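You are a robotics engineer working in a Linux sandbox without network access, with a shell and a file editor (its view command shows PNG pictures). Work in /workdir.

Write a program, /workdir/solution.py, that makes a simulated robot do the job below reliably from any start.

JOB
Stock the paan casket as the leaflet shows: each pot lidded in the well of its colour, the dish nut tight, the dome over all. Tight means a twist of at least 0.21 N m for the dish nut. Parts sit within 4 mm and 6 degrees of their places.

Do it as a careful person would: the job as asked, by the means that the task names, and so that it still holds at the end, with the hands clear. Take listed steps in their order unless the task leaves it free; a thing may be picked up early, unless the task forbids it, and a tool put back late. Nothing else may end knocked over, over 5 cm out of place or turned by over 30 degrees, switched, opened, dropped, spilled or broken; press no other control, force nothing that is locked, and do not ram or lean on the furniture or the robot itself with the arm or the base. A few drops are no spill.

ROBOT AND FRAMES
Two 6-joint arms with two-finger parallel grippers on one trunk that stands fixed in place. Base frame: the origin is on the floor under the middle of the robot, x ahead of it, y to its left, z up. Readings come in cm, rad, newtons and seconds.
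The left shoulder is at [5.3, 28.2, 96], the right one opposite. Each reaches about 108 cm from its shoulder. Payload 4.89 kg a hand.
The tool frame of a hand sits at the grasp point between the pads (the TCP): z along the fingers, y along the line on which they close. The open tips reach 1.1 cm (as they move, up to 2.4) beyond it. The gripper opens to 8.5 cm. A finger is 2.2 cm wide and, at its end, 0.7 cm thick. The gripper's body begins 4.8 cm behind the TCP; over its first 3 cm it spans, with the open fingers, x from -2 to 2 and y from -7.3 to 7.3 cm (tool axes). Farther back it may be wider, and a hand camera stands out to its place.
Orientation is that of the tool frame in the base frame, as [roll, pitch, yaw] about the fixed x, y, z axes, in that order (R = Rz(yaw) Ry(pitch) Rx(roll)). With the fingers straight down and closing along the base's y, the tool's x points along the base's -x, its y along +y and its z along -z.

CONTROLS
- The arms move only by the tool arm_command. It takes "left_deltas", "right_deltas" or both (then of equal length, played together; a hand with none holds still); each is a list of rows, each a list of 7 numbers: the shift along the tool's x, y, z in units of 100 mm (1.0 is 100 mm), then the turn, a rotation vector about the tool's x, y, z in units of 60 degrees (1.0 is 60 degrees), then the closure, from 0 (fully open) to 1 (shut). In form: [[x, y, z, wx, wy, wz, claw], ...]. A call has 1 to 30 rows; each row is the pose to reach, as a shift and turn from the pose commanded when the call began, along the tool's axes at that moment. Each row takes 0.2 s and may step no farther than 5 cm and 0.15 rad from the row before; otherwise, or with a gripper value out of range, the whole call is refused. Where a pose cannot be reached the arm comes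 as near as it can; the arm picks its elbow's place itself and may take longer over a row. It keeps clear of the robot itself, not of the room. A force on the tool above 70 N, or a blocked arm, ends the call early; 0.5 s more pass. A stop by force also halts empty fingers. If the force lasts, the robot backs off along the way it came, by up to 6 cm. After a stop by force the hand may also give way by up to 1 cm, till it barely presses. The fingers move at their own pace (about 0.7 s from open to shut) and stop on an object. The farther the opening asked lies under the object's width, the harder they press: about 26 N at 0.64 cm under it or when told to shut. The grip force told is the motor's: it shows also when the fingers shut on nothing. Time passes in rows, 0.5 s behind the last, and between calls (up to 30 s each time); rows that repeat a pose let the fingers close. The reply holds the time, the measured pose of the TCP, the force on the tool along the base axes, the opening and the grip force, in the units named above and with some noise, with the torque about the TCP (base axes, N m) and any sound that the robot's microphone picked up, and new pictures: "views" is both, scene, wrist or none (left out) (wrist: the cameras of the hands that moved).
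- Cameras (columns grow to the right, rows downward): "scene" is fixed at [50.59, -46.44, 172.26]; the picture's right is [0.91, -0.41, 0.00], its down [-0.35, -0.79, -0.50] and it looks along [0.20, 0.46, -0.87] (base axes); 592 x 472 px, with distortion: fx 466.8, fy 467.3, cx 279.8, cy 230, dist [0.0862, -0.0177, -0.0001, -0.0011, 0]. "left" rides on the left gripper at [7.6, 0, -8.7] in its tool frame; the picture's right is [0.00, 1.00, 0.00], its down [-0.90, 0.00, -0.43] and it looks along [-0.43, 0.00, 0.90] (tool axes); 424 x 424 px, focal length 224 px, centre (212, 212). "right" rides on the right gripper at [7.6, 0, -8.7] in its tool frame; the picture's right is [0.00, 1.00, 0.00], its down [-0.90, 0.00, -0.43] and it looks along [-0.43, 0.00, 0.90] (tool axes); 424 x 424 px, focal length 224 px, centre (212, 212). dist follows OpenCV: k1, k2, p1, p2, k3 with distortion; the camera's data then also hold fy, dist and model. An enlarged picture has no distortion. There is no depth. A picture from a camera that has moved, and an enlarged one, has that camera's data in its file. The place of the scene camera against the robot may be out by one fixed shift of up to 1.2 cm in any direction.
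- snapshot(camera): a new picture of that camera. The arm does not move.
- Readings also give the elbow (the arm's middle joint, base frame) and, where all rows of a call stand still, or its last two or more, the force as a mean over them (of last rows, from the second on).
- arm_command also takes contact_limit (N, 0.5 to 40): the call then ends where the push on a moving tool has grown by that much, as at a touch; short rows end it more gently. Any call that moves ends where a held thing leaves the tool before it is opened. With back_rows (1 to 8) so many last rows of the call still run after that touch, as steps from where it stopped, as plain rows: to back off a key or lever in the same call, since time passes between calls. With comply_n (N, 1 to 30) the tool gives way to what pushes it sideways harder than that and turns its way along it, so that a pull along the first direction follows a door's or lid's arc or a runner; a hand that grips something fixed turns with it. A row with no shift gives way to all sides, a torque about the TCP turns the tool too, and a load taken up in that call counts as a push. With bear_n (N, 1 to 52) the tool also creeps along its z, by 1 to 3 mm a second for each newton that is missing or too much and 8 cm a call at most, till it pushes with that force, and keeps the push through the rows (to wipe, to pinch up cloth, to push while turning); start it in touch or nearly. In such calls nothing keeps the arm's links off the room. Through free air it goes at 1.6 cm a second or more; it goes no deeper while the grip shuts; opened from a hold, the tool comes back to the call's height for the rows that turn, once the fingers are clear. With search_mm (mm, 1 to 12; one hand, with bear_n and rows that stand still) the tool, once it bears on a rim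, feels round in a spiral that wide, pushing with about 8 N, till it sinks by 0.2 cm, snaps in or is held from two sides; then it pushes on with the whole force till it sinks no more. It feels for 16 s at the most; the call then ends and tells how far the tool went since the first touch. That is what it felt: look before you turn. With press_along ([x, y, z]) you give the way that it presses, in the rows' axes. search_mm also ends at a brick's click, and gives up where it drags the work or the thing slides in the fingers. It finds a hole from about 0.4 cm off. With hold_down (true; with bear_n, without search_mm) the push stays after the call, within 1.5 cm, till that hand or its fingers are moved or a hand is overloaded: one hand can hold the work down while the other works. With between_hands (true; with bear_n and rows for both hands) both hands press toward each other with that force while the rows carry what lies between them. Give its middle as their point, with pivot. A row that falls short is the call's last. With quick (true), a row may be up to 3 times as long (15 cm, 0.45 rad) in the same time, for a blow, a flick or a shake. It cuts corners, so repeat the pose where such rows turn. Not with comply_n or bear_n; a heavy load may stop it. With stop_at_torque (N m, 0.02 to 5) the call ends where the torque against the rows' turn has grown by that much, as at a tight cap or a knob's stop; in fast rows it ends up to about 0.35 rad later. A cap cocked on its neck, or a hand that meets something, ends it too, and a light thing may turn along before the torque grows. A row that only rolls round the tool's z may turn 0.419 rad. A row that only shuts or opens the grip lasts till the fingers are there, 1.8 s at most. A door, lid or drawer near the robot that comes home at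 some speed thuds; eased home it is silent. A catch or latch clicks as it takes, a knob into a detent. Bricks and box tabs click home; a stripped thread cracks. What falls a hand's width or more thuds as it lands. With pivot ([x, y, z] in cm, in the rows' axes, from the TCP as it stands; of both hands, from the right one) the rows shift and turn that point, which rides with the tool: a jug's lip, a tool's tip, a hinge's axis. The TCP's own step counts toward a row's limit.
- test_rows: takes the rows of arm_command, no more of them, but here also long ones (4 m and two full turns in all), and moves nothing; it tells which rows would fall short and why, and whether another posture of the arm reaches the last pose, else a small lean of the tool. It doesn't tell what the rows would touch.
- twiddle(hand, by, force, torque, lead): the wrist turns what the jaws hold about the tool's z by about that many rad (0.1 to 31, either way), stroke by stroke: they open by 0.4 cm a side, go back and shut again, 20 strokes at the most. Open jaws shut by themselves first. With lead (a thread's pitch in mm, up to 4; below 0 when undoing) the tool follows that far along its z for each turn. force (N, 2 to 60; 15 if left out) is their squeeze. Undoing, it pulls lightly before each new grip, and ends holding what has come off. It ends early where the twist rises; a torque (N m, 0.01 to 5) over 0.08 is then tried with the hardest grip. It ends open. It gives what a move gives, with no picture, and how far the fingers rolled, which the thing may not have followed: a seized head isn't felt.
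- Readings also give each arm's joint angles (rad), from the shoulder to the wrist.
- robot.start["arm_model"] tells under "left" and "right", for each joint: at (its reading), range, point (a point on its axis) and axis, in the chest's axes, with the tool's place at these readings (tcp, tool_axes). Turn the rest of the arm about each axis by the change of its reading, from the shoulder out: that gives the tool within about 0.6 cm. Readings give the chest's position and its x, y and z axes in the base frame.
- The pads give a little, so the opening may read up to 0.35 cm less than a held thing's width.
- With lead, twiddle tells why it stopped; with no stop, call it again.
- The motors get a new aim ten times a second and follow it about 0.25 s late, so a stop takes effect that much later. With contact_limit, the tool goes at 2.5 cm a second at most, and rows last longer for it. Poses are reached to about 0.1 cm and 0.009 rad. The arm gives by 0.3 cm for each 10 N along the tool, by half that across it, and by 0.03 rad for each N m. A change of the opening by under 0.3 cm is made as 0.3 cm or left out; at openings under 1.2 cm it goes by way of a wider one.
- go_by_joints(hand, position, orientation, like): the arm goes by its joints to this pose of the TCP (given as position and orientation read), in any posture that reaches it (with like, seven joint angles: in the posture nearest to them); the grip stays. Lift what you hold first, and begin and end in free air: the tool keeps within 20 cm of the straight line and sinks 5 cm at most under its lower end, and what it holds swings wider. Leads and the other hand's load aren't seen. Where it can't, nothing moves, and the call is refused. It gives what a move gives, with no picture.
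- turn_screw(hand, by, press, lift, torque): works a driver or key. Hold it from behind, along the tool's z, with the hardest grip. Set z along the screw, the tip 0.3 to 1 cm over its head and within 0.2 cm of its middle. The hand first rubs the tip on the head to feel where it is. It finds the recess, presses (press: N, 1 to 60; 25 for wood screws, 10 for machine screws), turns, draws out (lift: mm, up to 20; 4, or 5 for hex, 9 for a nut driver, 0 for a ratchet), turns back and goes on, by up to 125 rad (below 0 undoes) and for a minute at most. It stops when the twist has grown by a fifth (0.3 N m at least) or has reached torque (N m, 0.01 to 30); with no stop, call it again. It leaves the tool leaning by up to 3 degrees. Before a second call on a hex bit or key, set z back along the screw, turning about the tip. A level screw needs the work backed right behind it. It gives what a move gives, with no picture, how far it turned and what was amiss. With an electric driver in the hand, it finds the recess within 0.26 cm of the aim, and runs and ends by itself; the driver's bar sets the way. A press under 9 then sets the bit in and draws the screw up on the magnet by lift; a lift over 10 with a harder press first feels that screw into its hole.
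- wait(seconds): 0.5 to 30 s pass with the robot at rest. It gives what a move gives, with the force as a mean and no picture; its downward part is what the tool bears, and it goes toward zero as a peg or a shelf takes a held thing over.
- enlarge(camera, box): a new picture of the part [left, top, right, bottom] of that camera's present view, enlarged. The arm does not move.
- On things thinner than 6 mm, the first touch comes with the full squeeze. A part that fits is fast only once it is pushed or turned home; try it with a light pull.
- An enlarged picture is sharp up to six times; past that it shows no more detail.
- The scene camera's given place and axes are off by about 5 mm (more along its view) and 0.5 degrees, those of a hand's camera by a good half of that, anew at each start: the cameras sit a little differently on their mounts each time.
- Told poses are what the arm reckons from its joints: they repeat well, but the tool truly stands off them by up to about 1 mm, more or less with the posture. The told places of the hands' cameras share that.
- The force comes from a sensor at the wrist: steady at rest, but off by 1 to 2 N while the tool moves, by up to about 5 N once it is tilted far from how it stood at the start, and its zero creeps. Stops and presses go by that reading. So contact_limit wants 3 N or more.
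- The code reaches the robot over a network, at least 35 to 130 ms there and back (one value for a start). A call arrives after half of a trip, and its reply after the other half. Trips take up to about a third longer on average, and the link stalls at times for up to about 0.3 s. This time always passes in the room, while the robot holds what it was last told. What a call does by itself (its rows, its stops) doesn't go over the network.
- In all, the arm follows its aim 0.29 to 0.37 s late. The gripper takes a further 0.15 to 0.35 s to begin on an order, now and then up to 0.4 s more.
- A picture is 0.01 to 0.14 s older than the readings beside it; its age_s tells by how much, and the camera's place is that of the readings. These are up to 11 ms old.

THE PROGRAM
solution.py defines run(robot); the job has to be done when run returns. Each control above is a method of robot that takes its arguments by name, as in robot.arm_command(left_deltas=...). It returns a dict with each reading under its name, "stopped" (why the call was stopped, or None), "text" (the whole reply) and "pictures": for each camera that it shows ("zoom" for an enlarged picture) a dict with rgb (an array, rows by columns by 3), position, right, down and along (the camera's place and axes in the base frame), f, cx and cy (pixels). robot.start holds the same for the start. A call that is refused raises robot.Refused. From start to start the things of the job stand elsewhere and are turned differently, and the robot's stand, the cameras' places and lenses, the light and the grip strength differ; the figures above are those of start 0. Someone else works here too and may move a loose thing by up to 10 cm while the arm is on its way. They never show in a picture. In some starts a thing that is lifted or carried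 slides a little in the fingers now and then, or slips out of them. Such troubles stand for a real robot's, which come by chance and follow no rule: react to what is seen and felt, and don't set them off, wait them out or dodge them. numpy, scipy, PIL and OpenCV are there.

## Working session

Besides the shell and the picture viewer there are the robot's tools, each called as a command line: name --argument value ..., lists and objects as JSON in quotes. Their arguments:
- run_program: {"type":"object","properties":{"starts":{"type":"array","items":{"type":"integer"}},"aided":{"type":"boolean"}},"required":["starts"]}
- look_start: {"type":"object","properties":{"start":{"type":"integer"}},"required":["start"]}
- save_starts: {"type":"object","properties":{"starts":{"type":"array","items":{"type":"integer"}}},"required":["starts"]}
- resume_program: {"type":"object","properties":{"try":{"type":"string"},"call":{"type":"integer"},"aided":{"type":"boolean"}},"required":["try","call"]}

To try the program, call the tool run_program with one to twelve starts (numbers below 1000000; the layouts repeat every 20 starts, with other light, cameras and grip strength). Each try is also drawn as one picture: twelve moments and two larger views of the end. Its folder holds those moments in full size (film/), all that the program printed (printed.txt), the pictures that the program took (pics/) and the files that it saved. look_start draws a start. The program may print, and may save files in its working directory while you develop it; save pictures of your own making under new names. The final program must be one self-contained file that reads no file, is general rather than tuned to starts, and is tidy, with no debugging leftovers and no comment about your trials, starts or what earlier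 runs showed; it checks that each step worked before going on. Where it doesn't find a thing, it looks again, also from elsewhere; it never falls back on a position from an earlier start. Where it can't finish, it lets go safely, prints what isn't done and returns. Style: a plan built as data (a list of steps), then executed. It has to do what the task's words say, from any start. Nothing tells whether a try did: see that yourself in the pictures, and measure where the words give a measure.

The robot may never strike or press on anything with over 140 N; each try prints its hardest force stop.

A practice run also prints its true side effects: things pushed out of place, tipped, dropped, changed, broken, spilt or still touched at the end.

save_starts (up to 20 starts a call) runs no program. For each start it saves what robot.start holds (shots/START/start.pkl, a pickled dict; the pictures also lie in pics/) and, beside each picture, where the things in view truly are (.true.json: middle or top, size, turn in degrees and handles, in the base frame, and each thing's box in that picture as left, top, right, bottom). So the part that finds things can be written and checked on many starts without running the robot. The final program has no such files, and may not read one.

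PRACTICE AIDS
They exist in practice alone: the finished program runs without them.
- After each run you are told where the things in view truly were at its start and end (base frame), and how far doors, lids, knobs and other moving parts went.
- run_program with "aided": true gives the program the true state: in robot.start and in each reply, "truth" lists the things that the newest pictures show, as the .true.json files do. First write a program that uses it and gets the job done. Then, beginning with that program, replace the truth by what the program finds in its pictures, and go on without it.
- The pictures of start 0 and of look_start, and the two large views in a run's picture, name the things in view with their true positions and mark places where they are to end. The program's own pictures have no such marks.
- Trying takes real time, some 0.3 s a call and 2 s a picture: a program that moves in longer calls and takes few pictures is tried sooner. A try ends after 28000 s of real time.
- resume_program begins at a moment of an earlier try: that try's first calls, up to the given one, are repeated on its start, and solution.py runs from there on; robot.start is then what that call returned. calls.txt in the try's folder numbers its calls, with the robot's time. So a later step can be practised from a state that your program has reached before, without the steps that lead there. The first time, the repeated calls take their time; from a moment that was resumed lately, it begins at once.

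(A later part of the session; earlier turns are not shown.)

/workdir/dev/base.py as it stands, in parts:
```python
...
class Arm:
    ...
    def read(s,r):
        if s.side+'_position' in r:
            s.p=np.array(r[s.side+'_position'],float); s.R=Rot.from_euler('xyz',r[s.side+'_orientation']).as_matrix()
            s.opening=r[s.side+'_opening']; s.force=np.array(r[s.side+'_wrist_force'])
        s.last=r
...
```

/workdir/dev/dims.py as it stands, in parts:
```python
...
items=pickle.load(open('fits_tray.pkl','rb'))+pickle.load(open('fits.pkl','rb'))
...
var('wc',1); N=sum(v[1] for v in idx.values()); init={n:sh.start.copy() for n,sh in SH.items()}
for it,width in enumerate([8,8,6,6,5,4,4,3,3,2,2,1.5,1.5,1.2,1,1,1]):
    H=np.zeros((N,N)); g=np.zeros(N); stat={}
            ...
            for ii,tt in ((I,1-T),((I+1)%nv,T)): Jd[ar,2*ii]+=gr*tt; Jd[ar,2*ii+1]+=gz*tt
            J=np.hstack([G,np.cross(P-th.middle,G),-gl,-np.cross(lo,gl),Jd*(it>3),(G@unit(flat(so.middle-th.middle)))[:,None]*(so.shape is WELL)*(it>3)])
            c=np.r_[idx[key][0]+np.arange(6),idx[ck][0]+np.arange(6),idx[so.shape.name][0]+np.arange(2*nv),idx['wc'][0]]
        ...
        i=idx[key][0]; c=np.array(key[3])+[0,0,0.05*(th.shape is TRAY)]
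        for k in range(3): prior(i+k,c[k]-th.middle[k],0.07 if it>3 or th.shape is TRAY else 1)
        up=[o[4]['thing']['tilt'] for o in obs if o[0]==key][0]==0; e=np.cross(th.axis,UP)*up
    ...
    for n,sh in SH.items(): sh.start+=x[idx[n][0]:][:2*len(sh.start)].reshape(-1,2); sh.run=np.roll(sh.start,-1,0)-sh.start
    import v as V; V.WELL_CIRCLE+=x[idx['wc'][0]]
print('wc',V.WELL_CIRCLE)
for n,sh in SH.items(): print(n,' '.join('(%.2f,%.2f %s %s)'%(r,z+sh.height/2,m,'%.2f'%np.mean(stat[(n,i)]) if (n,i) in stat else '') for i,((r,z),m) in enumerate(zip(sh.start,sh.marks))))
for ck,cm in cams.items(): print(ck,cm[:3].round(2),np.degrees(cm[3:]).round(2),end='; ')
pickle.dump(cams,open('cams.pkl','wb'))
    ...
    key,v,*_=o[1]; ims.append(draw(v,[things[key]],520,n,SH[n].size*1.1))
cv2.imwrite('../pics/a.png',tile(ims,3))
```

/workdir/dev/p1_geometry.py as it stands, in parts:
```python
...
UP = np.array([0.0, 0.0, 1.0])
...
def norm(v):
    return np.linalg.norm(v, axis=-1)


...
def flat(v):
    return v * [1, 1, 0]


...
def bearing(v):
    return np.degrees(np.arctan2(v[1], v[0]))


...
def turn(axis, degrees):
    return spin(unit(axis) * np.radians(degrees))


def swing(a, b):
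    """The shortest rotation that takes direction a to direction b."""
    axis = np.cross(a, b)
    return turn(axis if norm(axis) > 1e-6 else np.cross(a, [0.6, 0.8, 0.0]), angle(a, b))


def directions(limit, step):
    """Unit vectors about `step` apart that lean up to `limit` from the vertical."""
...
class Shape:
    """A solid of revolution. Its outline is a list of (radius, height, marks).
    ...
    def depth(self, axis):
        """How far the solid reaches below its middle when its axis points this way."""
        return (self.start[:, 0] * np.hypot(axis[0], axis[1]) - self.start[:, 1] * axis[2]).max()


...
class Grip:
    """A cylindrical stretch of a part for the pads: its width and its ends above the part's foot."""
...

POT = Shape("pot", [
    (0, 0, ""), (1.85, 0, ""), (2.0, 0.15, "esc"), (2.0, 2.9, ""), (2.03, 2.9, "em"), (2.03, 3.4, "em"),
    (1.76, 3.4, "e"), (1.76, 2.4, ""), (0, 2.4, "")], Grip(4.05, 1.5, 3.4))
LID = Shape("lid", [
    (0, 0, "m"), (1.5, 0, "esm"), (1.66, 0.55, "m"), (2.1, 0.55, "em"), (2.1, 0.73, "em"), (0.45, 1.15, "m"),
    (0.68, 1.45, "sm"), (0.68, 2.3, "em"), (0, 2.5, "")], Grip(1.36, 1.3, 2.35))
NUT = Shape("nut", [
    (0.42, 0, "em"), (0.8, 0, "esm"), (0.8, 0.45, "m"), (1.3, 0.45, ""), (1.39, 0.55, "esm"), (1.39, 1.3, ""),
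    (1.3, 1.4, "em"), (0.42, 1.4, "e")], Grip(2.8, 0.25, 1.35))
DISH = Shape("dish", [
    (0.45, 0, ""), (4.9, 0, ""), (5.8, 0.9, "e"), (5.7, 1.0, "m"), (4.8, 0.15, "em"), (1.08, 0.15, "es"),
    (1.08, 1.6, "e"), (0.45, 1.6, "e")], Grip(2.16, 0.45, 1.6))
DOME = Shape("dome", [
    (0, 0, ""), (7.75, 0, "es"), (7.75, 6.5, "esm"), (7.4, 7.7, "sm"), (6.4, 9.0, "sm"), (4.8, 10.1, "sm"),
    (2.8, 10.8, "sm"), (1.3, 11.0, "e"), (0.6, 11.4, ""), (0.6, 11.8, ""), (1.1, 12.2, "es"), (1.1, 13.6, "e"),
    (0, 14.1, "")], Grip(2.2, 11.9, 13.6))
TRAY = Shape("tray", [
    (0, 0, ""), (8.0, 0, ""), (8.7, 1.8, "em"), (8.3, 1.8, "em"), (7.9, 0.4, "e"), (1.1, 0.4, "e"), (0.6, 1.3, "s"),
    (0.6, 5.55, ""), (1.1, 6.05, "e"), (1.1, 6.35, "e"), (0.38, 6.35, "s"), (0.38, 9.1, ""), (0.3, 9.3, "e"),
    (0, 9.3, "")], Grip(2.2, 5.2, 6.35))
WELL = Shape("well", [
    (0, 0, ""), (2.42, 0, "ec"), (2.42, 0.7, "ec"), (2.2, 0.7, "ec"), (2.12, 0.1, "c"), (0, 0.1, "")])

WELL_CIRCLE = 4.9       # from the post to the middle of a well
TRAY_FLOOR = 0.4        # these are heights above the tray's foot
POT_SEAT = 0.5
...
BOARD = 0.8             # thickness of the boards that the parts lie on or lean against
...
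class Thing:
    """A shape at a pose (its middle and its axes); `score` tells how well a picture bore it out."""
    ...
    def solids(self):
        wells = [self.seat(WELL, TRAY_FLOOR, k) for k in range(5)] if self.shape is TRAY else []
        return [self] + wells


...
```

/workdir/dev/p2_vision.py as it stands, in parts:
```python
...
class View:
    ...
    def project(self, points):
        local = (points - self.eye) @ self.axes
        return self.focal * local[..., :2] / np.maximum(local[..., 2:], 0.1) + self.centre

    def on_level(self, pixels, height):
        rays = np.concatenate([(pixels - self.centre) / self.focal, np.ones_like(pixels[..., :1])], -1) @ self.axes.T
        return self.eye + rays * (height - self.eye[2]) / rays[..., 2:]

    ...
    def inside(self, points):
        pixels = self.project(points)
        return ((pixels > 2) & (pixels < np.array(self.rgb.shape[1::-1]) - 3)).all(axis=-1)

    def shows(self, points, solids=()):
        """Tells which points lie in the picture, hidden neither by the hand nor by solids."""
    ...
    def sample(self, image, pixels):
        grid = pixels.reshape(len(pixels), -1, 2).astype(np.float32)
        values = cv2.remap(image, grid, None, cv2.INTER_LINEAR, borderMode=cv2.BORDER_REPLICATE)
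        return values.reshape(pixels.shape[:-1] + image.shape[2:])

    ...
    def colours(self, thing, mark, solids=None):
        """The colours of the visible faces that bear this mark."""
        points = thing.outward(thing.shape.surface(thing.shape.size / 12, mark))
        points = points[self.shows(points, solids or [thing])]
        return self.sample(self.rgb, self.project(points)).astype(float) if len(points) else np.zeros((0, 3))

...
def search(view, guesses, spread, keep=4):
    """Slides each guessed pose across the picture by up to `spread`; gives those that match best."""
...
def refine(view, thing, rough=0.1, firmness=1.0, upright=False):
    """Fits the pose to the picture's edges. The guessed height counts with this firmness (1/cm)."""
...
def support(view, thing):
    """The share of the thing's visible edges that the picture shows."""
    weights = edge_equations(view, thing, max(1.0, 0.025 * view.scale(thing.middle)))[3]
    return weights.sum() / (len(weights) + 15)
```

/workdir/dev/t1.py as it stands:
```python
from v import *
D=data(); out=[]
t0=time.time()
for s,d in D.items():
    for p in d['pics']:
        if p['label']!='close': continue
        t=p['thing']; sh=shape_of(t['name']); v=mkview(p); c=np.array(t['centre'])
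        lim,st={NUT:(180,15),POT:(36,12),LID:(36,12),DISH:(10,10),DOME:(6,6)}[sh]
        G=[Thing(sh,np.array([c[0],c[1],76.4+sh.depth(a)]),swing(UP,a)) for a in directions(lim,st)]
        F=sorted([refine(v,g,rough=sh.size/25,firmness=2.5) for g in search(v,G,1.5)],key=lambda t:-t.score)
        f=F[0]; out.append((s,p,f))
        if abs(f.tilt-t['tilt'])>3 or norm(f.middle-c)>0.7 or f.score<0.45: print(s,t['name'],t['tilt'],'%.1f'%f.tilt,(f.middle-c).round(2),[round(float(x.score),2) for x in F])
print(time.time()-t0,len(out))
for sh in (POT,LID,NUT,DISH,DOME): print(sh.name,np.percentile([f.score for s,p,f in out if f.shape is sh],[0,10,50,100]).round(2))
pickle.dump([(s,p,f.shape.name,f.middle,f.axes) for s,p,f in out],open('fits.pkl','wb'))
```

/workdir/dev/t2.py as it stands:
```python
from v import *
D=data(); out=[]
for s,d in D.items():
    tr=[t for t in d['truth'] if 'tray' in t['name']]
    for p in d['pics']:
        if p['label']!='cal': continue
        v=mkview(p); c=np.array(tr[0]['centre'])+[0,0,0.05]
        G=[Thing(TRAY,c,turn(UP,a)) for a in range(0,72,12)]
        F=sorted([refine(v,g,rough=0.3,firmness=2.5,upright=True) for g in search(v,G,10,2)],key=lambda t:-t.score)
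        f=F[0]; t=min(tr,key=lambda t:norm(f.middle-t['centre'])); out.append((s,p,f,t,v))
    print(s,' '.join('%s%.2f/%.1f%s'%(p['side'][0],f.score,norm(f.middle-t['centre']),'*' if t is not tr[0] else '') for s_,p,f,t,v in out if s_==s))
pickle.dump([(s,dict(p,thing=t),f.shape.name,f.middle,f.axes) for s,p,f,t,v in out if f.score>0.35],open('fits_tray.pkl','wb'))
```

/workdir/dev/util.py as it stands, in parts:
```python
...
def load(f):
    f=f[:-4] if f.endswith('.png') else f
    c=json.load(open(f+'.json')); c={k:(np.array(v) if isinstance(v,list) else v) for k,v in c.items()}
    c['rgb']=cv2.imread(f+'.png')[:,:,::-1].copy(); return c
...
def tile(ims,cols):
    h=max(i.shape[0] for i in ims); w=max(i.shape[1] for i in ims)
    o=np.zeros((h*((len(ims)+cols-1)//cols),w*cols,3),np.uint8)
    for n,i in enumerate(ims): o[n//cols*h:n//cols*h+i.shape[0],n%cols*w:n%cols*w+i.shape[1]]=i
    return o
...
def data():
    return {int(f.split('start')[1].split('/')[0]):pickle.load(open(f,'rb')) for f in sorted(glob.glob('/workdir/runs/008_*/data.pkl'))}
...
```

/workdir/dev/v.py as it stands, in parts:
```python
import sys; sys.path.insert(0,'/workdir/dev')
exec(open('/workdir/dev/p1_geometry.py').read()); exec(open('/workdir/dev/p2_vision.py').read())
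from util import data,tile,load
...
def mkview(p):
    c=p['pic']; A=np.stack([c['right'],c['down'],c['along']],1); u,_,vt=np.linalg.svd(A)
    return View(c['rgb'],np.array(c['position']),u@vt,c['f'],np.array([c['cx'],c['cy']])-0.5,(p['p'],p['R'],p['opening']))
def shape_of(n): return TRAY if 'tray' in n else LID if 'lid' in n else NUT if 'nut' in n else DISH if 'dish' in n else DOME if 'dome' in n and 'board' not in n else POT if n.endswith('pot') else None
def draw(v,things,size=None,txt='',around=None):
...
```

View /workdir/pics/a.png

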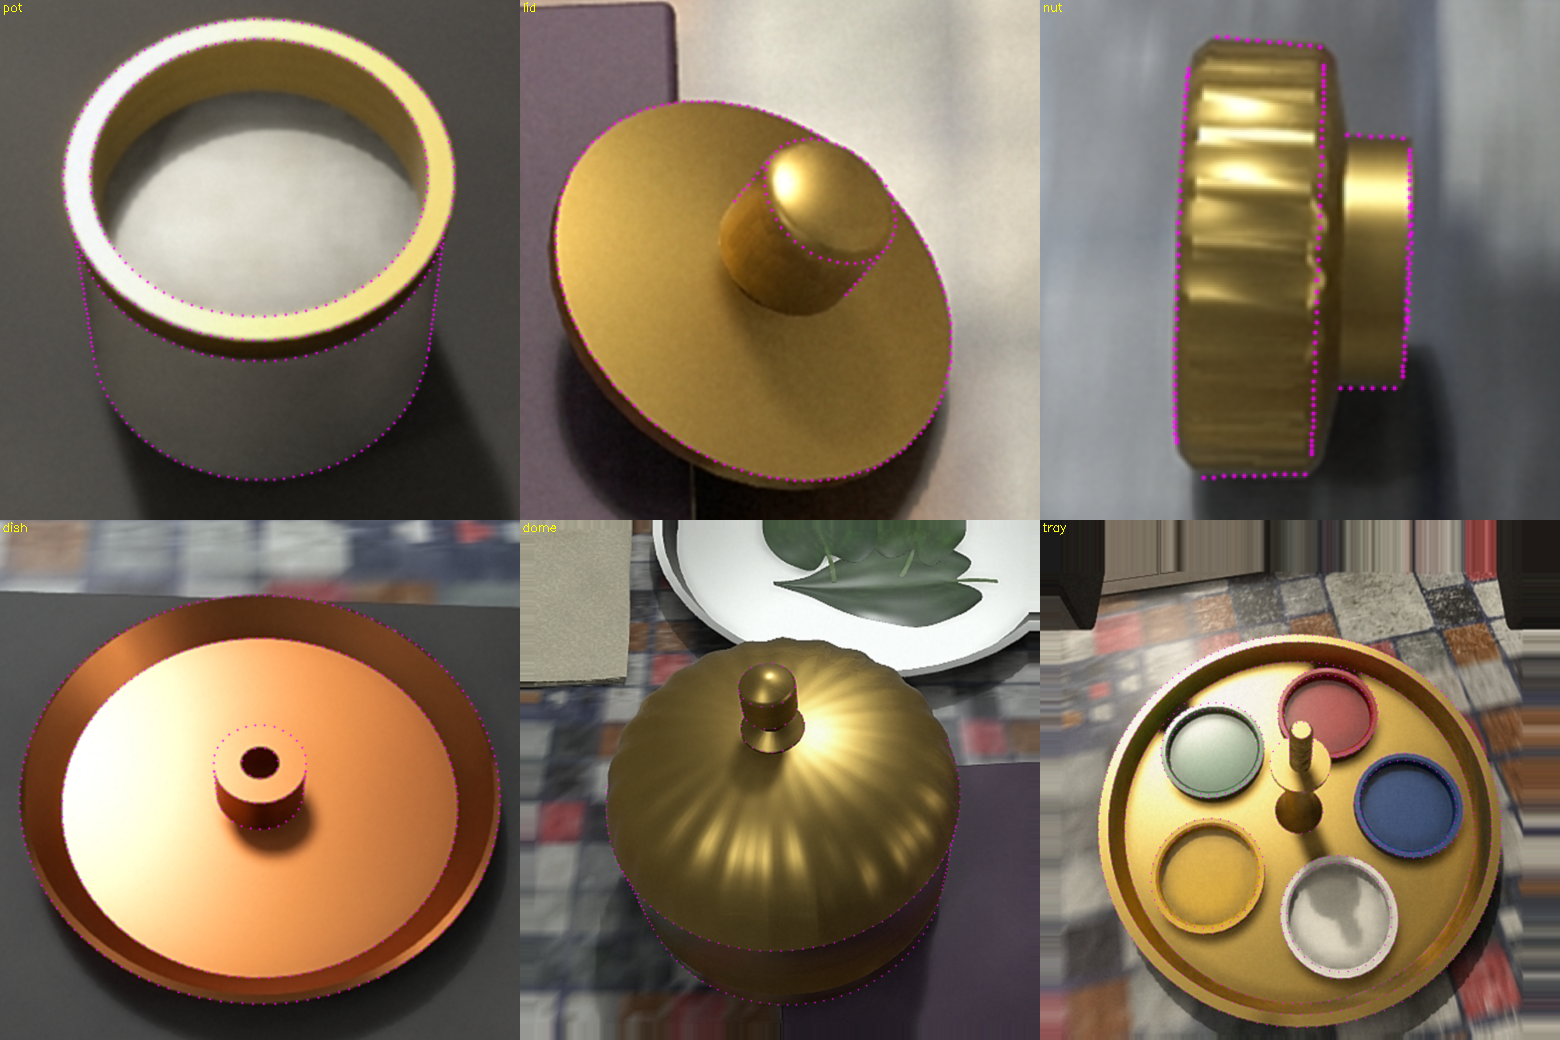

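```bash
cd /workdir/dev; python3 - <<'E'
import re
s=open('p1_geometry.py').read()
a=s.index('POT = Shape('); b=s.index('WELL_CIRCLE')
s=s[:a]+'''POT = Shape("pot", [
    (0, 0, ""), (1.8, 0, ""), (1.99, 0.2, "esc"), (1.99, 2.92, ""), (2.02, 2.92, "em"), (2.02, 3.4, "em"),
    (1.76, 3.4, "e"), (1.76, 2.4, ""), (0, 2.4, "")], Grip(4.05, 1.5, 3.4))
LID = Shape("lid", [
    (0, 0, "m"), (1.4, 0, "esm"), (1.68, 0.6, "m"), (2.08, 0.6, "em"), (2.08, 0.8, "em"), (0.45, 1.2, "m"),
    (0.67, 1.45, "sm"), (0.67, 2.3, "em"), (0, 2.5, "")], Grip(1.34, 1.35, 2.35))
NUT = Shape("nut", [
    (0.42, 0, "em"), (0.8, 0, "esm"), (0.8, 0.42, "m"), (1.3, 0.48, ""), (1.38, 0.56, "esm"), (1.38, 1.3, ""),
    (1.31, 1.4, "em"), (0.42, 1.4, "e")], Grip(2.8, 0.25, 1.35))
DISH = Shape("dish", [
    (0.43, 0, ""), (5.0, 0, ""), (5.8, 1.04, "em"), (4.9, 0.28, "em"), (1.08, 0.28, "es"), (1.08, 1.6, "e"),
    (0.43, 1.6, "e")], Grip(2.16, 0.55, 1.6))
DOME = Shape("dome", [
    (0, 0, ""), (7.75, 0, "es"), (7.75, 6.7, "esm"), (7.45, 7.7, "sm"), (6.4, 9.0, "sm"), (4.8, 10.1, "sm"),
    (2.8, 10.7, "m"), (1.29, 10.95, "e"), (0.6, 11.4, ""), (0.6, 11.8, ""), (1.08, 12.2, "es"), (1.08, 13.55, "e"),
    (0, 14.1, "")], Grip(2.16, 11.9, 13.6))
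TRAY = Shape("tray", [
    (0, 0, ""), (8.1, 0, ""), (8.68, 1.8, "em"), (8.25, 1.8, "em"), (7.9, 0.5, "e"), (1.07, 0.5, "e"),
    (0.58, 1.3, "s"), (0.58, 5.55, ""), (1.09, 6.1, "e"), (1.09, 6.4, "e"), (0.38, 6.4, "s"), (0.38, 9.1, ""),
    (0.3, 9.3, "e"), (0, 9.3, "")], Grip(2.18, 5.2, 6.4))
WELL = Shape("well", [
    (0, 0, ""), (2.4, 0, "ec"), (2.4, 0.7, "ec"), (2.2, 0.7, "ec"), (2.1, 0.02, "c"), (0, 0.02, "")])

'''+s[b:]
s=s.replace('TRAY_FLOOR = 0.4 ','TRAY_FLOOR = 0.5 ')
open('p1_geometry.py','w').write(s)
s=open('dims.py').read()
s=s.replace('[8,8,6,6,5,4,4,3,3,2,2,1.5,1.5,1.2,1,1,1]','[8,8,6,6,5,4,4,3,3,2,2,1.5,1.5,1.2,1,1,1,1,1,1]').replace('Jd*(it>3)','Jd*(it>10)').replace('WELL)*(it>3)','WELL)*(it>10)').replace("0.07 if it>3 or","0.07 if it>10 or")
s=s.replace("for ck,cm in cams.items(): print(ck","for ck,cm in list(cams.items())[6:]: print(ck")
open('dims.py','w').write(s)
E
python3 t1.py | tail -5; python3 t2.py; python3 dims.py
```

```text
pot [0.37 0.56 0.76 0.86]
lid [0.51 0.72 0.76 0.82]
nut [0.57 0.58 0.69 0.76]
dish [0.76 0.76 0.82 0.85]
dome [0.54 0.58 0.64 0.67]
100 l0.69/0.4 l0.76/0.4 l0.73/0.3 l0.42/0.5 r0.61/0.3
101 l0.75/0.2 r0.76/0.2
107 l0.71/0.7 r0.72/0.5
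112 l0.71/0.6 l0.76/0.6 l0.34/0.4 l0.75/0.6 r0.72/0.3 r0.74/0.5 r0.73/0.5 r0.77/0.5 r0.75/0.5
113 l0.70/0.5 l0.79/0.5 l0.76/0.6 l0.39/0.2 l0.75/0.5 r0.66/0.7 r0.77/0.7 r0.38/0.8 r0.75/0.7 r0.73/0.8
114 l0.67/0.4 l0.74/0.4 l0.72/0.4 l0.75/0.4 l0.72/0.4 r0.62/0.8 r0.68/0.7 r0.65/0.7 r0.66/0.7 r0.67/0.7
116 l0.36/0.5 l0.78/0.8 l0.37/0.3 l0.77/0.7 l0.75/0.7 r0.65/0.5 r0.70/0.6 r0.66/0.7 r0.65/0.5 r0.70/0.6
119 l0.73/0.5 l0.78/0.5 l0.76/0.5 l0.78/0.5 l0.74/0.5 r0.73/0.4 r0.62/0.3 r0.74/0.3 r0.32/0.4 r0.74/0.3
wc 4.888387496786249
pot (0.00,0.00  ) (1.80,0.00  ) (1.99,0.25 esc 0.78) (1.99,2.92  ) (2.00,2.99 em 0.75) (2.03,3.46 em 0.86) (1.76,3.46 e 0.86) (1.76,2.40  ) (0.00,2.40  )
lid (0.00,0.00 m ) (1.38,0.03 esm 0.28) (1.68,0.60 m ) (2.04,0.57 em 0.63) (2.08,0.83 em 0.91) (0.45,1.20 m ) (0.67,1.45 sm 0.86) (0.67,2.32 em 0.56) (0.00,2.50  )
nut (0.42,0.03 em 0.81) (0.80,0.03 esm 0.69) (0.81,0.42 m ) (1.30,0.48  ) (1.38,0.62 esm 0.53) (1.40,1.30  ) (1.31,1.44 em 0.82) (0.42,1.44 e 0.91)
dish (0.43,0.00  ) (5.00,0.00  ) (5.80,1.09 em 0.88) (4.91,0.34 em 0.95) (1.07,0.31 es 0.73) (1.11,1.61 e 0.55) (0.43,1.64 e 0.95)
dome (0.00,0.00  ) (7.78,0.12 es 0.58) (7.85,6.76 esm 0.84) (7.54,7.73 sm ) (6.40,9.00 sm ) (4.80,10.10 sm ) (2.80,10.70 m ) (1.29,10.96 e 0.77) (0.60,11.40  ) (0.60,11.80  ) (1.08,12.21 es 0.71) (1.08,13.54 e 0.71) (0.00,14.10  )
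tray (0.00,0.00  ) (8.10,0.00  ) (8.69,1.85 em 0.86) (8.26,1.85 em 0.88) (7.91,0.55 e 0.74) (1.07,0.57 e 0.85) (0.58,1.30 s 0.72) (0.57,5.55  ) (1.09,6.18 e 0.49) (1.10,6.48 e 0.57) (0.38,6.40 s 0.63) (0.39,9.10  ) (0.30,9.37 e 0.66) (0.00,9.30  )
well (0.00,0.00  ) (2.37,0.03 ec 0.71) (2.41,0.76 ec 0.81) (2.14,0.58 ec 0.68) (2.10,0.02 c ) (0.00,0.02  )
(112, 'left') [-0.28  0.04 -0.66] [0.17 0.19 0.08]; (112, 'right') [-0.06 -0.23  0.02] [-0.07 -0.05  0.15]; (113, 'left') [ 0.11 -0.08 -0.65] [-0.22 -0.22 -0.04]; (113, 'right') [-0.4  -0.01  0.54] [ 0.13 -0.04 -0.28]; (114, 'left') [-0.03  0.2   0.22] [ 0.18  0.12 -0.23]; (114, 'right') [-0.15  0.14  0.56] [ 0.18  0.06 -0.12]; (116, 'left') [-0.06 -0.2   0.59] [ 0.22  0.15 -0.72]; (116, 'right') [-0.18  0.26  0.42] [ 0.3   0.36 -0.81]; (119, 'left') [-0.33  0.12  0.14] [ 0.14 -0.19 -0.2 ]; (119, 'right') [ 0.16  0.07 -0.41] [ 0.17 -0.16 -0.01]; 
```

```bash
cd /workdir/dev; python3 - <<'E'
s=open('p1_geometry.py').read()
s=s.replace('(0, 0, "m"), (1.4, 0, "esm"), (1.68, 0.6, "m"), (2.08, 0.6, "em")','(0, 0, "m"), (1.5, 0, "esm"), (1.68, 0.6, "m"), (2.07, 0.6, "em")')
s=s.replace('(1.99, 0.2, "esc"), (1.99, 2.92, ""), (2.02, 2.92, "em"), (2.02, 3.4, "em")','(1.99, 0.2, "esc"), (1.99, 2.92, ""), (2.02, 2.92, "em"), (2.03, 3.4, "em")')
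s=s.replace('(0, 0, ""), (7.75, 0, "es"), (7.75, 6.7, "esm"), (7.45, 7.7, "sm")','(0, 0, ""), (7.76, 0, "es"), (7.83, 6.72, "esm"), (7.52, 7.7, "sm")')
s=s.replace('(0, 0, ""), (2.4, 0, "ec"), (2.4, 0.7, "ec"), (2.2, 0.7, "ec"), (2.1, 0.02, "c"), (0, 0.02, "")','(0, 0, ""), (2.38, 0, "ec"), (2.41, 0.7, "ec"), (2.22, 0.7, "c"), (2.13, 0.53, "ec"), (2.12, 0.02, ""), (0, 0.02, "")')
s=s.replace('(1.09, 6.1, "e"), (1.09, 6.4, "e")','(1.09, 6.12, "e"), (1.1, 6.42, "e")').replace('(0.38, 6.4, "s")','(0.38, 6.42, "s")').replace('WELL_CIRCLE = 4.9 ','WELL_CIRCLE = 4.89')
open('p1_geometry.py','w').write(s)
E
cat > t3.py <<'E'
from v import *
D=data(); cams=pickle.load(open('cams.pkl','rb'))
def white(rgb):
    px=rgb[:250].reshape(-1,3).astype(float)+1; px=px[(px.min(1)>50)&(px.max(1)<245)]
    return np.median(px/px.mean(1,keepdims=True),0)
W={(s,p['side']):white(p['pic']['rgb']) for s,d in D.items() for p in d['pics'] if p['label']=='wide'}
print({k:w.round(2).tolist() for k,w in W.items()})
SH={s.name:s for s in (POT,LID,NUT,DISH,DOME,TRAY)}
def hs(c):
    h=cv2.cvtColor(np.float32(c[None]/255),cv2.COLOR_RGB2HSV)[0]; return h[:,0],h[:,1]
def chroma(c): 
    c=c/(c.sum(1,keepdims=True)+15); return np.stack([c[:,0]-(c[:,1]+c[:,2])/2,0.866*(c[:,1]-c[:,2])],1)
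R={}
for s,p,n,m,A in pickle.load(open('fits.pkl','rb'))+pickle.load(open('fits_tray.pkl','rb')):
    v=mkview(p); t=Thing(SH[n],m,A); w=W[(s,p['side'])]
    if support(v,t)<0.5: continue
    h,sa=hs(v.colours(t,'m')/w); R.setdefault(n,[]).append([*np.percentile(h,[10,50,90]),*np.percentile(sa,[10,50])])
    if n=='pot':
        c=v.colours(t,'c')/w
        if len(c)>5: q=np.median(chroma(c),0); R.setdefault(p['thing']['name'],[]).append([bearing(q),norm(q),len(c)])
    if n=='tray':
        S=t.solids()
        for k,so in enumerate(S[1:]):
            a=bearing(so.middle-t.middle); nm=['yellow','white','blue','red','green'][int(round((a-p['thing']['yaw']-18)/72))%5]
            c=v.colours(so,'c',S)/w
            if len(c)>5: q=np.median(chroma(c),0); R.setdefault(nm+' well',[]).append([bearing(q),norm(q),len(c)])
np.set_printoptions(suppress=True,precision=2)
for n,r in sorted(R.items()): print(n,len(r),np.min(r,0),np.median(r,0),np.max(r,0))
E
python3 t3.py
```

```text
{(100, 'left'): [1.08, 1.01, 0.91], (100, 'right'): [1.05, 1.01, 0.94], (101, 'left'): [1.02, 1.01, 0.96], (101, 'right'): [1.0, 1.01, 0.98], (107, 'left'): [0.99, 1.01, 0.99], (107, 'right'): [1.01, 1.02, 0.97], (112, 'left'): [0.96, 1.0, 1.04], (112, 'right'): [1.0, 0.99, 1.01], (113, 'left'): [1.06, 1.02, 0.93], (113, 'right'): [0.99, 1.01, 1.0], (114, 'left'): [1.0, 1.01, 0.99], (114, 'right'): [0.99, 1.01, 1.0], (116, 'left'): [1.11, 1.0, 0.9], (116, 'right'): [1.07, 1.0, 0.93], (119, 'left'): [1.08, 1.0, 0.93], (119, 'right'): [1.08, 0.99, 0.92]}
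blue pot 7 [-133.84    0.01  146.  ] [-132.02    0.08  316.  ] [-115.31    0.17  326.  ]
blue well 51 [-139.44    0.03  223.  ] [-135.52    0.18  348.  ] [-121.24    0.27  372.  ]
dish 8 [18.96 24.52 51.81  0.02  0.62] [19.99 25.43 63.73  0.11  0.67] [ 20.36  29.04 181.97   0.18   0.69]
green pot 7 [105.71   0.09 313.  ] [117.41   0.12 315.  ] [122.35   0.15 324.  ]
green well 51 [ 80.13   0.07 219.  ] [128.34   0.2  353.  ] [136.31   0.22 370.  ]
lid 30 [35.51 40.49 42.24  0.11  0.41] [37.1  43.71 49.83  0.39  0.53] [ 41.53  57.17 151.74   0.56   0.59]
nut 8 [32.59 39.08 41.65  0.08  0.37] [34.73 42.02 44.79  0.3   0.54] [38.95 49.02 67.8   0.5   0.58]
pot 36 [23.37 41.4  42.45  0.02  0.07] [ 33.9   46.68 122.01   0.09   0.39] [ 40.23  83.76 264.67   0.51   0.56]
red pot 8 [ 0.96  0.04 52.  ] [  3.32   0.28 316.5 ] [ 42.58   0.36 330.  ]
red well 51 [  0.37   0.11 247.  ] [  2.26   0.33 354.  ] [  8.69   0.41 371.  ]
tray 51 [30.26 38.98 44.17  0.07  0.57] [35.09 41.42 56.12  0.44  0.65] [ 38.5   43.28 202.42   0.54   0.74]
white pot 5 [ 13.35   0.01 314.  ] [ 34.71   0.02 316.  ] [ 38.88   0.03 330.  ]
white well 51 [-176.53    0.    220.  ] [ 63.9    0.01 353.  ] [120.49   0.03 370.  ]
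yellow pot 8 [34.96  0.04 89.  ] [ 43.36   0.3  315.  ] [ 45.13   0.31 326.  ]
yellow well 51 [ 39.74   0.13 219.  ] [ 45.19   0.33 347.  ] [ 48.45   0.36 370.  ]
```

```bash
cd /workdir/dev; python3 t1.py > /tmp/t1.txt; python3 - <<'E'
exec(open('t3.py').read().split("R={}")[0].replace("print({","({"))
L=[]
for s,p,n,m,A in pickle.load(open('fits.pkl','rb')):
    if n!='pot': continue
    v=mkview(p); t=Thing(POT,m,A); c=v.colours(t,'c')/W[(s,p['side'])]; sc=support(v,t)
    q=chroma(c) if len(c) else np.zeros((1,2)); k=np.argsort(-norm(q))[:max(1,len(q)//4)]; top=np.median(q[k],0)
    L.append((norm(np.median(q,0)) if sc>0.56 else -1,p['thing']['name'][:3],draw(v,[t],200,'%d %s %.2f %d %.2f'%(s,p['thing']['name'][:3],norm(top),bearing(top),sc),2.9)))
L.sort(key=lambda x:x[0]); cv2.imwrite('../pics/a.png',tile([x[2] for x in L[:18]],6))
E
```

```text
(no output)
```

View /workdir/pics/a.png

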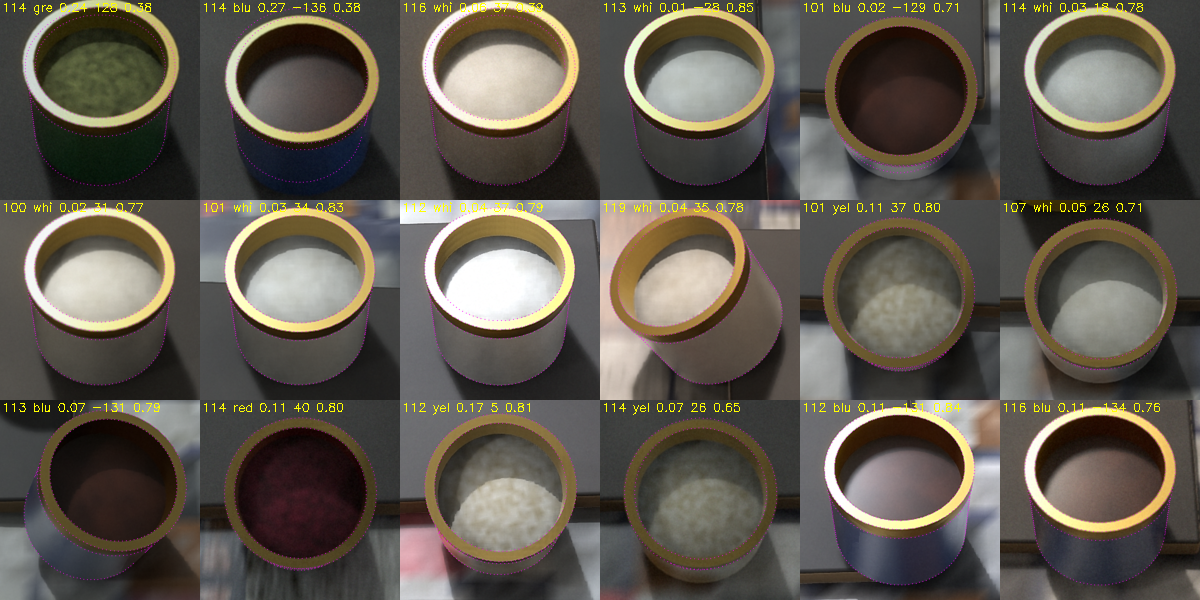

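```bash
cd /workdir/dev; cat >> p2_vision.py <<'E'


def best_fit(view, guesses, spread, keep=4, firmness=2.0, upright=False):
    """The pose that the picture supports best, starting from guesses that are within `spread`."""
    rough = guesses[0].shape.size / 28
    fits = [refine(view, thing, rough, firmness, upright) for thing in search(view, guesses, spread, keep)]
    if not fits:
        return replace(guesses[0], score=0.0)
    best = max(fits, key=lambda t: t.score)
    if best.score > 0.25:
        for stretch in (-0.025, 0.025):
            deeper = replace(best, middle=best.middle + stretch * (best.middle - view.eye))
            if abs(deeper.middle[2] - best.middle[2]) * firmness < 2:
                fits.append(refine(view, deeper, rough / 2, firmness, upright))
    return max(fits, key=lambda t: t.score)


def resting(view, shape, point, table, any_way=False):
    """Poses in which a part may rest on the table or a board, along the line of sight to a point."""
    if shape is TRAY:
        poses = [(turn(UP, yaw), 0.0) for yaw in range(0, 72, 6)]
    else:
        limit, step = {DISH: (10, 10), DOME: (5, 5)}.get(shape, (180, 15) if any_way or shape is NUT else (30, 15))
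        poses = [(swing(UP, axis), BOARD / 4) for axis in directions(limit, step)] + [(np.eye(3), BOARD)]
    pixel = view.project(point)
    return [Thing(shape, view.on_level(pixel, table + lift + shape.depth(axes[:, 2])), axes) for axes, lift in poses]


def metallic(colours, shape):
    """Tells which white-balanced colours look like this part's metal: copper or brass."""
    hue, saturation, _ = cv2.cvtColor(np.float32(colours / 255).reshape(1, -1, 3), cv2.COLOR_RGB2HSV)[0].T
    low, high, least = (12, 62, 0.3) if shape is DISH else (31, 66, 0.22)
    return ((hue > low) & (hue < high) & (saturation > least)).reshape(colours.shape[:-1])


def metal_share(view, thing):
    colours = view.colours(thing, "m")
    return metallic(colours, thing.shape).mean() if len(colours) else 0.0


def metal_spots(view, shape, table, count, taken):
    """Places where a patch of metal of about this part's size shows, apart from the things `taken`."""
    height, cell = table + min(shape.height / 2 + BOARD, 7.0), 0.2
    middle = view.on_level(np.array(view.rgb.shape[1::-1]) / 2, height)
    steps = np.arange(-50, 50, cell)
    points = middle + np.stack(np.meshgrid(steps, steps, [0.0], indexing="ij"), -1)[:, :, 0]
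    metal = metallic(view.sample(view.rgb, view.project(points)), shape) & view.inside(points)
    metal[metal] = view.shows(points[metal] - UP * (height - table - 0.2) * 0, taken)
    across = 2 * int(shape.radius / cell) + 1
    disc = cv2.getStructuringElement(cv2.MORPH_ELLIPSE, (across, across)).astype(np.float32)
    density = cv2.GaussianBlur(cv2.filter2D(metal.astype(np.float32), -1, disc / disc.sum()), (0, 0), across / 8)
    spots = []
    while len(spots) < count and density.max() > 0.04:
        spots.append(points[np.unravel_index(density.argmax(), density.shape)])
        density[norm(points - spots[-1]) < 1.3 * shape.radius] = 0
    return spots


def merit(view, thing):
    """Edge support, marked down where the thing doesn't show its metal."""
    return thing.score * min(1.0, 0.5 + metal_share(view, thing))


def find_large(view, shape, table):
    """Looks through the whole picture for the tray, the dome or the dish."""
    fits = [best_fit(view, resting(view, shape, spot, table), 0.6 * shape.radius, 3, upright=shape is TRAY)
            for spot in metal_spots(view, shape, table, 4, [])]
    fits = [replace(thing, score=merit(view, thing)) for thing in fits]
    return max(fits, key=lambda t: t.score, default=None)


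def find_small(view, table, taken, any_way=False):
    """Looks through the whole picture for pots, lids and the nut."""
    fits = []
    for spot in metal_spots(view, LID, table, 14, taken):
        for shape in (POT, LID, NUT):
            thing = best_fit(view, resting(view, shape, spot, table, any_way), 1.8, 2)
            fits.append(replace(thing, score=merit(view, thing)))
    found = []
    for thing in sorted(fits, key=lambda t: -t.score):
        if thing.score > 0.2 and all(norm(flat(thing.middle - other.middle)) > 2.8 for other in found):
            found.append(thing)
    return found
E
sed -i 's/points\[metal\] - UP \* (height - table - 0.2) \* 0, taken/points[metal], taken/' p2_vision.py
cat >> v.py <<'E'
def white(rgb):
    px=rgb[:250].reshape(-1,3).astype(float)+1; px=px[(px.min(1)>50)&(px.max(1)<245)]
    return np.median(px/px.mean(1,keepdims=True),0)
E
cat > t4.py <<'E'
from v import *
from multiprocessing import Pool
cv2.setNumThreads(1)
D=data()
def job(a):
    s,i=a; d=D[s]; p=d['pics'][i]; t0=time.time()
    w=white([q for q in d['pics'] if q['label']=='wide' and q['side']==p['side']][0]['pic']['rgb'])
    p=dict(p,pic=dict(p['pic'],rgb=np.float32(p['pic']['rgb']/w))); v=mkview(p)
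    T=[(shape_of(t['name']),np.array(t['centre']),t) for t in d['truth'] if shape_of(t['name'])]
    big=[f for f in (find_large(v,sh,76) for sh in (TRAY,DOME,DISH)) if f]
    F=big+(find_small(v,76,[b for b in big if b.score>0.4]) if p['label']=='over' else [])
    good=[];bad=[];hit=set()
    for f in F:
        m=[k for k,(sh,c,t) in enumerate(T) if sh is f.shape and norm(c-f.middle)<1.8]
        if m: good.append((f.shape.name,f.score,abs(f.tilt-T[m[0]][2]['tilt']))); hit.add(m[0])
        else: bad.append((f.shape.name,round(float(f.score),2)))
    miss=[t['name'] for k,(sh,c,t) in enumerate(T) if k not in hit and v.shows(c[None])[0] and (p['label']=='over' and (c[1]-T[0][1][1])*(1 if p['side']=='left' else -1)>9 or p['label']=='wide' and sh is TRAY)]
    return s,i,p['label'],good,bad,miss,time.time()-t0
with Pool(2) as P: R=P.map(job,[(s,i) for s,d in D.items() for i,p in enumerate(d['pics']) if p['label'] in('wide','over')])
for s,i,l,g,b,m,t in R:
    b=[x for x in b if x[1]>0.33]; lo=[(n,round(float(sc),2),int(e)) for n,sc,e in g if sc<0.42 or e>14]
    if b or m or lo: print(s,i,l,'bad',b,'miss',m,'low',lo)
for l in ('wide','over'):
  for n in ('tray','dome','dish','pot','lid','nut'):
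    x=[sc for r in R if r[2]==l for nm,sc,e in r[3] if nm==n]; y=[sc for r in R if r[2]==l for nm,sc in r[4] if nm==n]
    if x: print(l,n,len(x),np.percentile(x,[0,10,50]).round(2),'false',max(y,default=0))
print(max(r[-1] for r in R))
E
export OMP_NUM_THREADS=1 OPENBLAS_NUM_THREADS=1; python3 t4.py
```

```text
100 1 wide bad [('dome', 0.36), ('dish', 0.35)] miss [] low []
100 2 over bad [('nut', 0.48), ('nut', 0.42), ('pot', 0.39), ('pot', 0.37)] miss [] low []
100 3 over bad [('lid', 0.44)] miss [] low []
100 4 over bad [('pot', 0.48), ('nut', 0.4)] miss ['white pot', 'blue pot', 'red pot', 'yellow pot'] low [('nut', 0.41, 7)]
100 5 over bad [('tray', 0.35), ('lid', 0.48), ('lid', 0.42), ('lid', 0.35)] miss ['white pot', 'green pot'] low [('nut', 0.39, 3)]
101 1 wide bad [('dome', 0.38)] miss [] low []
101 2 over bad [('pot', 0.49)] miss [] low []
101 3 over bad [('lid', 0.46)] miss [] low []
101 4 over bad [('nut', 0.51), ('pot', 0.5), ('lid', 0.48), ('pot', 0.35)] miss ['white pot', 'blue pot', 'red pot', 'green pot', 'dish nut'] low []
101 5 over bad [('nut', 0.39), ('nut', 0.37), ('lid', 0.37)] miss ['blue pot', 'red pot', 'dish nut'] low []
107 0 wide bad [('dome', 0.44)] miss ['paan casket tray'] low []
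107 1 wide bad [('dome', 0.34)] miss ['paan casket tray'] low []
107 2 over bad [('lid', 0.49), ('pot', 0.46), ('lid', 0.38), ('nut', 0.37)] miss [] low []
107 3 over bad [('lid', 0.42)] miss [] low []
107 4 over bad [('pot', 0.42), ('pot', 0.36), ('nut', 0.34)] miss ['white pot', 'blue pot', 'red pot', 'yellow pot'] low [('nut', 0.62, 19)]
107 5 over bad [('nut', 0.34)] miss ['white pot', 'blue pot', 'red pot'] low [('pot', 0.75, 21)]
112 0 wide bad [] miss ['paan casket tray'] low []
112 1 wide bad [('dome', 0.43)] miss ['paan casket tray'] low []
112 2 over bad [('pot', 0.42), ('nut', 0.41), ('nut', 0.39), ('pot', 0.39)] miss [] low []
112 4 over bad [('pot', 0.43), ('nut', 0.43), ('lid', 0.4), ('nut', 0.4)] miss ['red pot', 'green pot'] low [('pot', 0.54, 15), ('nut', 0.41, 3)]
112 5 over bad [('dome', 0.4)] miss ['red pot', 'green pot'] low []
113 1 wide bad [('dome', 0.41)] miss [] low []
113 2 over bad [('pot', 0.43), ('lid', 0.42), ('nut', 0.38), ('nut', 0.35)] miss [] low []
113 3 over bad [('lid', 0.41)] miss [] low []
113 4 over bad [('lid', 0.49), ('nut', 0.43), ('nut', 0.38)] miss ['white pot', 'blue pot', 'red pot', 'dish nut'] low []
113 5 over bad [('dome', 0.37)] miss ['white pot', 'blue pot', 'red pot'] low [('pot', 0.63, 25), ('nut', 0.26, 67)]
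114 1 wide bad [('dome', 0.35)] miss [] low []
114 2 over bad [('pot', 0.39)] miss [] low []
114 4 over bad [('lid', 0.44), ('pot', 0.42), ('nut', 0.41), ('lid', 0.34)] miss ['red pot', 'green pot', 'yellow pot', 'dish nut'] low []
114 5 over bad [('lid', 0.49)] miss ['green pot'] low [('pot', 0.4, 7), ('nut', 0.39, 65)]
116 2 over bad [('pot', 0.45)] miss [] low []
116 3 over bad [('lid', 0.45)] miss [] low []
116 4 over bad [('lid', 0.49), ('nut', 0.37), ('nut', 0.36)] miss ['white pot', 'blue pot', 'red pot', 'yellow pot'] low [('pot', 0.58, 25)]
116 5 over bad [('lid', 0.49), ('nut', 0.37)] miss ['blue pot', 'red pot', 'green pot'] low [('nut', 0.36, 0)]
119 0 wide bad [] miss ['paan casket tray'] low [('dome', 0.41, 5)]
119 1 wide bad [('dome', 0.34)] miss ['paan casket tray'] low []
119 2 over bad [('nut', 0.45), ('pot', 0.42)] miss [] low []
119 3 over bad [('lid', 0.44)] miss [] low []
119 4 over bad [('lid', 0.49)] miss ['red pot'] low [('pot', 0.75, 17)]
119 5 over bad [('nut', 0.38)] miss ['red pot'] low [('nut', 0.41, 0)]
wide tray 16 [0.5  0.53 0.58] false 0
wide dome 7 [0.41 0.49 0.57] false 0.44
wide dish 9 [0.55 0.57 0.62] false 0.35
over dome 16 [0.59 0.59 0.62] false 0.4
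over dish 16 [0.58 0.6  0.72] false 0.31
over pot 36 [0.4  0.53 0.61] false 0.5
over lid 79 [0.48 0.54 0.68] false 0.49
over nut 12 [0.26 0.37 0.41] false 0.51
7.939389705657959
```

```bash
cd /workdir/dev; python3 - <<'E'
from v import *
D=data(); ims=[]
for s,i in ((100,4),(101,4),(116,5),(113,5)):
    d=D[s]; p=d['pics'][i]
    w=white([q for q in d['pics'] if q['label']=='wide' and q['side']==p['side']][0]['pic']['rgb'])
    p=dict(p,pic=dict(p['pic'],rgb=np.float32(p['pic']['rgb']/w))); v=mkview(p)
    im=np.clip(v.rgb[:,:,::-1],0,255).astype(np.uint8).copy(); im[metallic(v.rgb,LID)]=(255,0,255)
    for k,sp in enumerate(metal_spots(v,LID,76,14,[find_large(v,DISH,76)])): cv2.putText(im,str(k),tuple(v.project(sp).astype(int)),0,0.4,(0,255,0)); cv2.circle(im,tuple(v.project(sp).astype(int)),2,(0,255,0),-1)
    ims.append(im)
cv2.imwrite('../pics/a.png',tile(ims,2))
E
```

```text
(no output)
```

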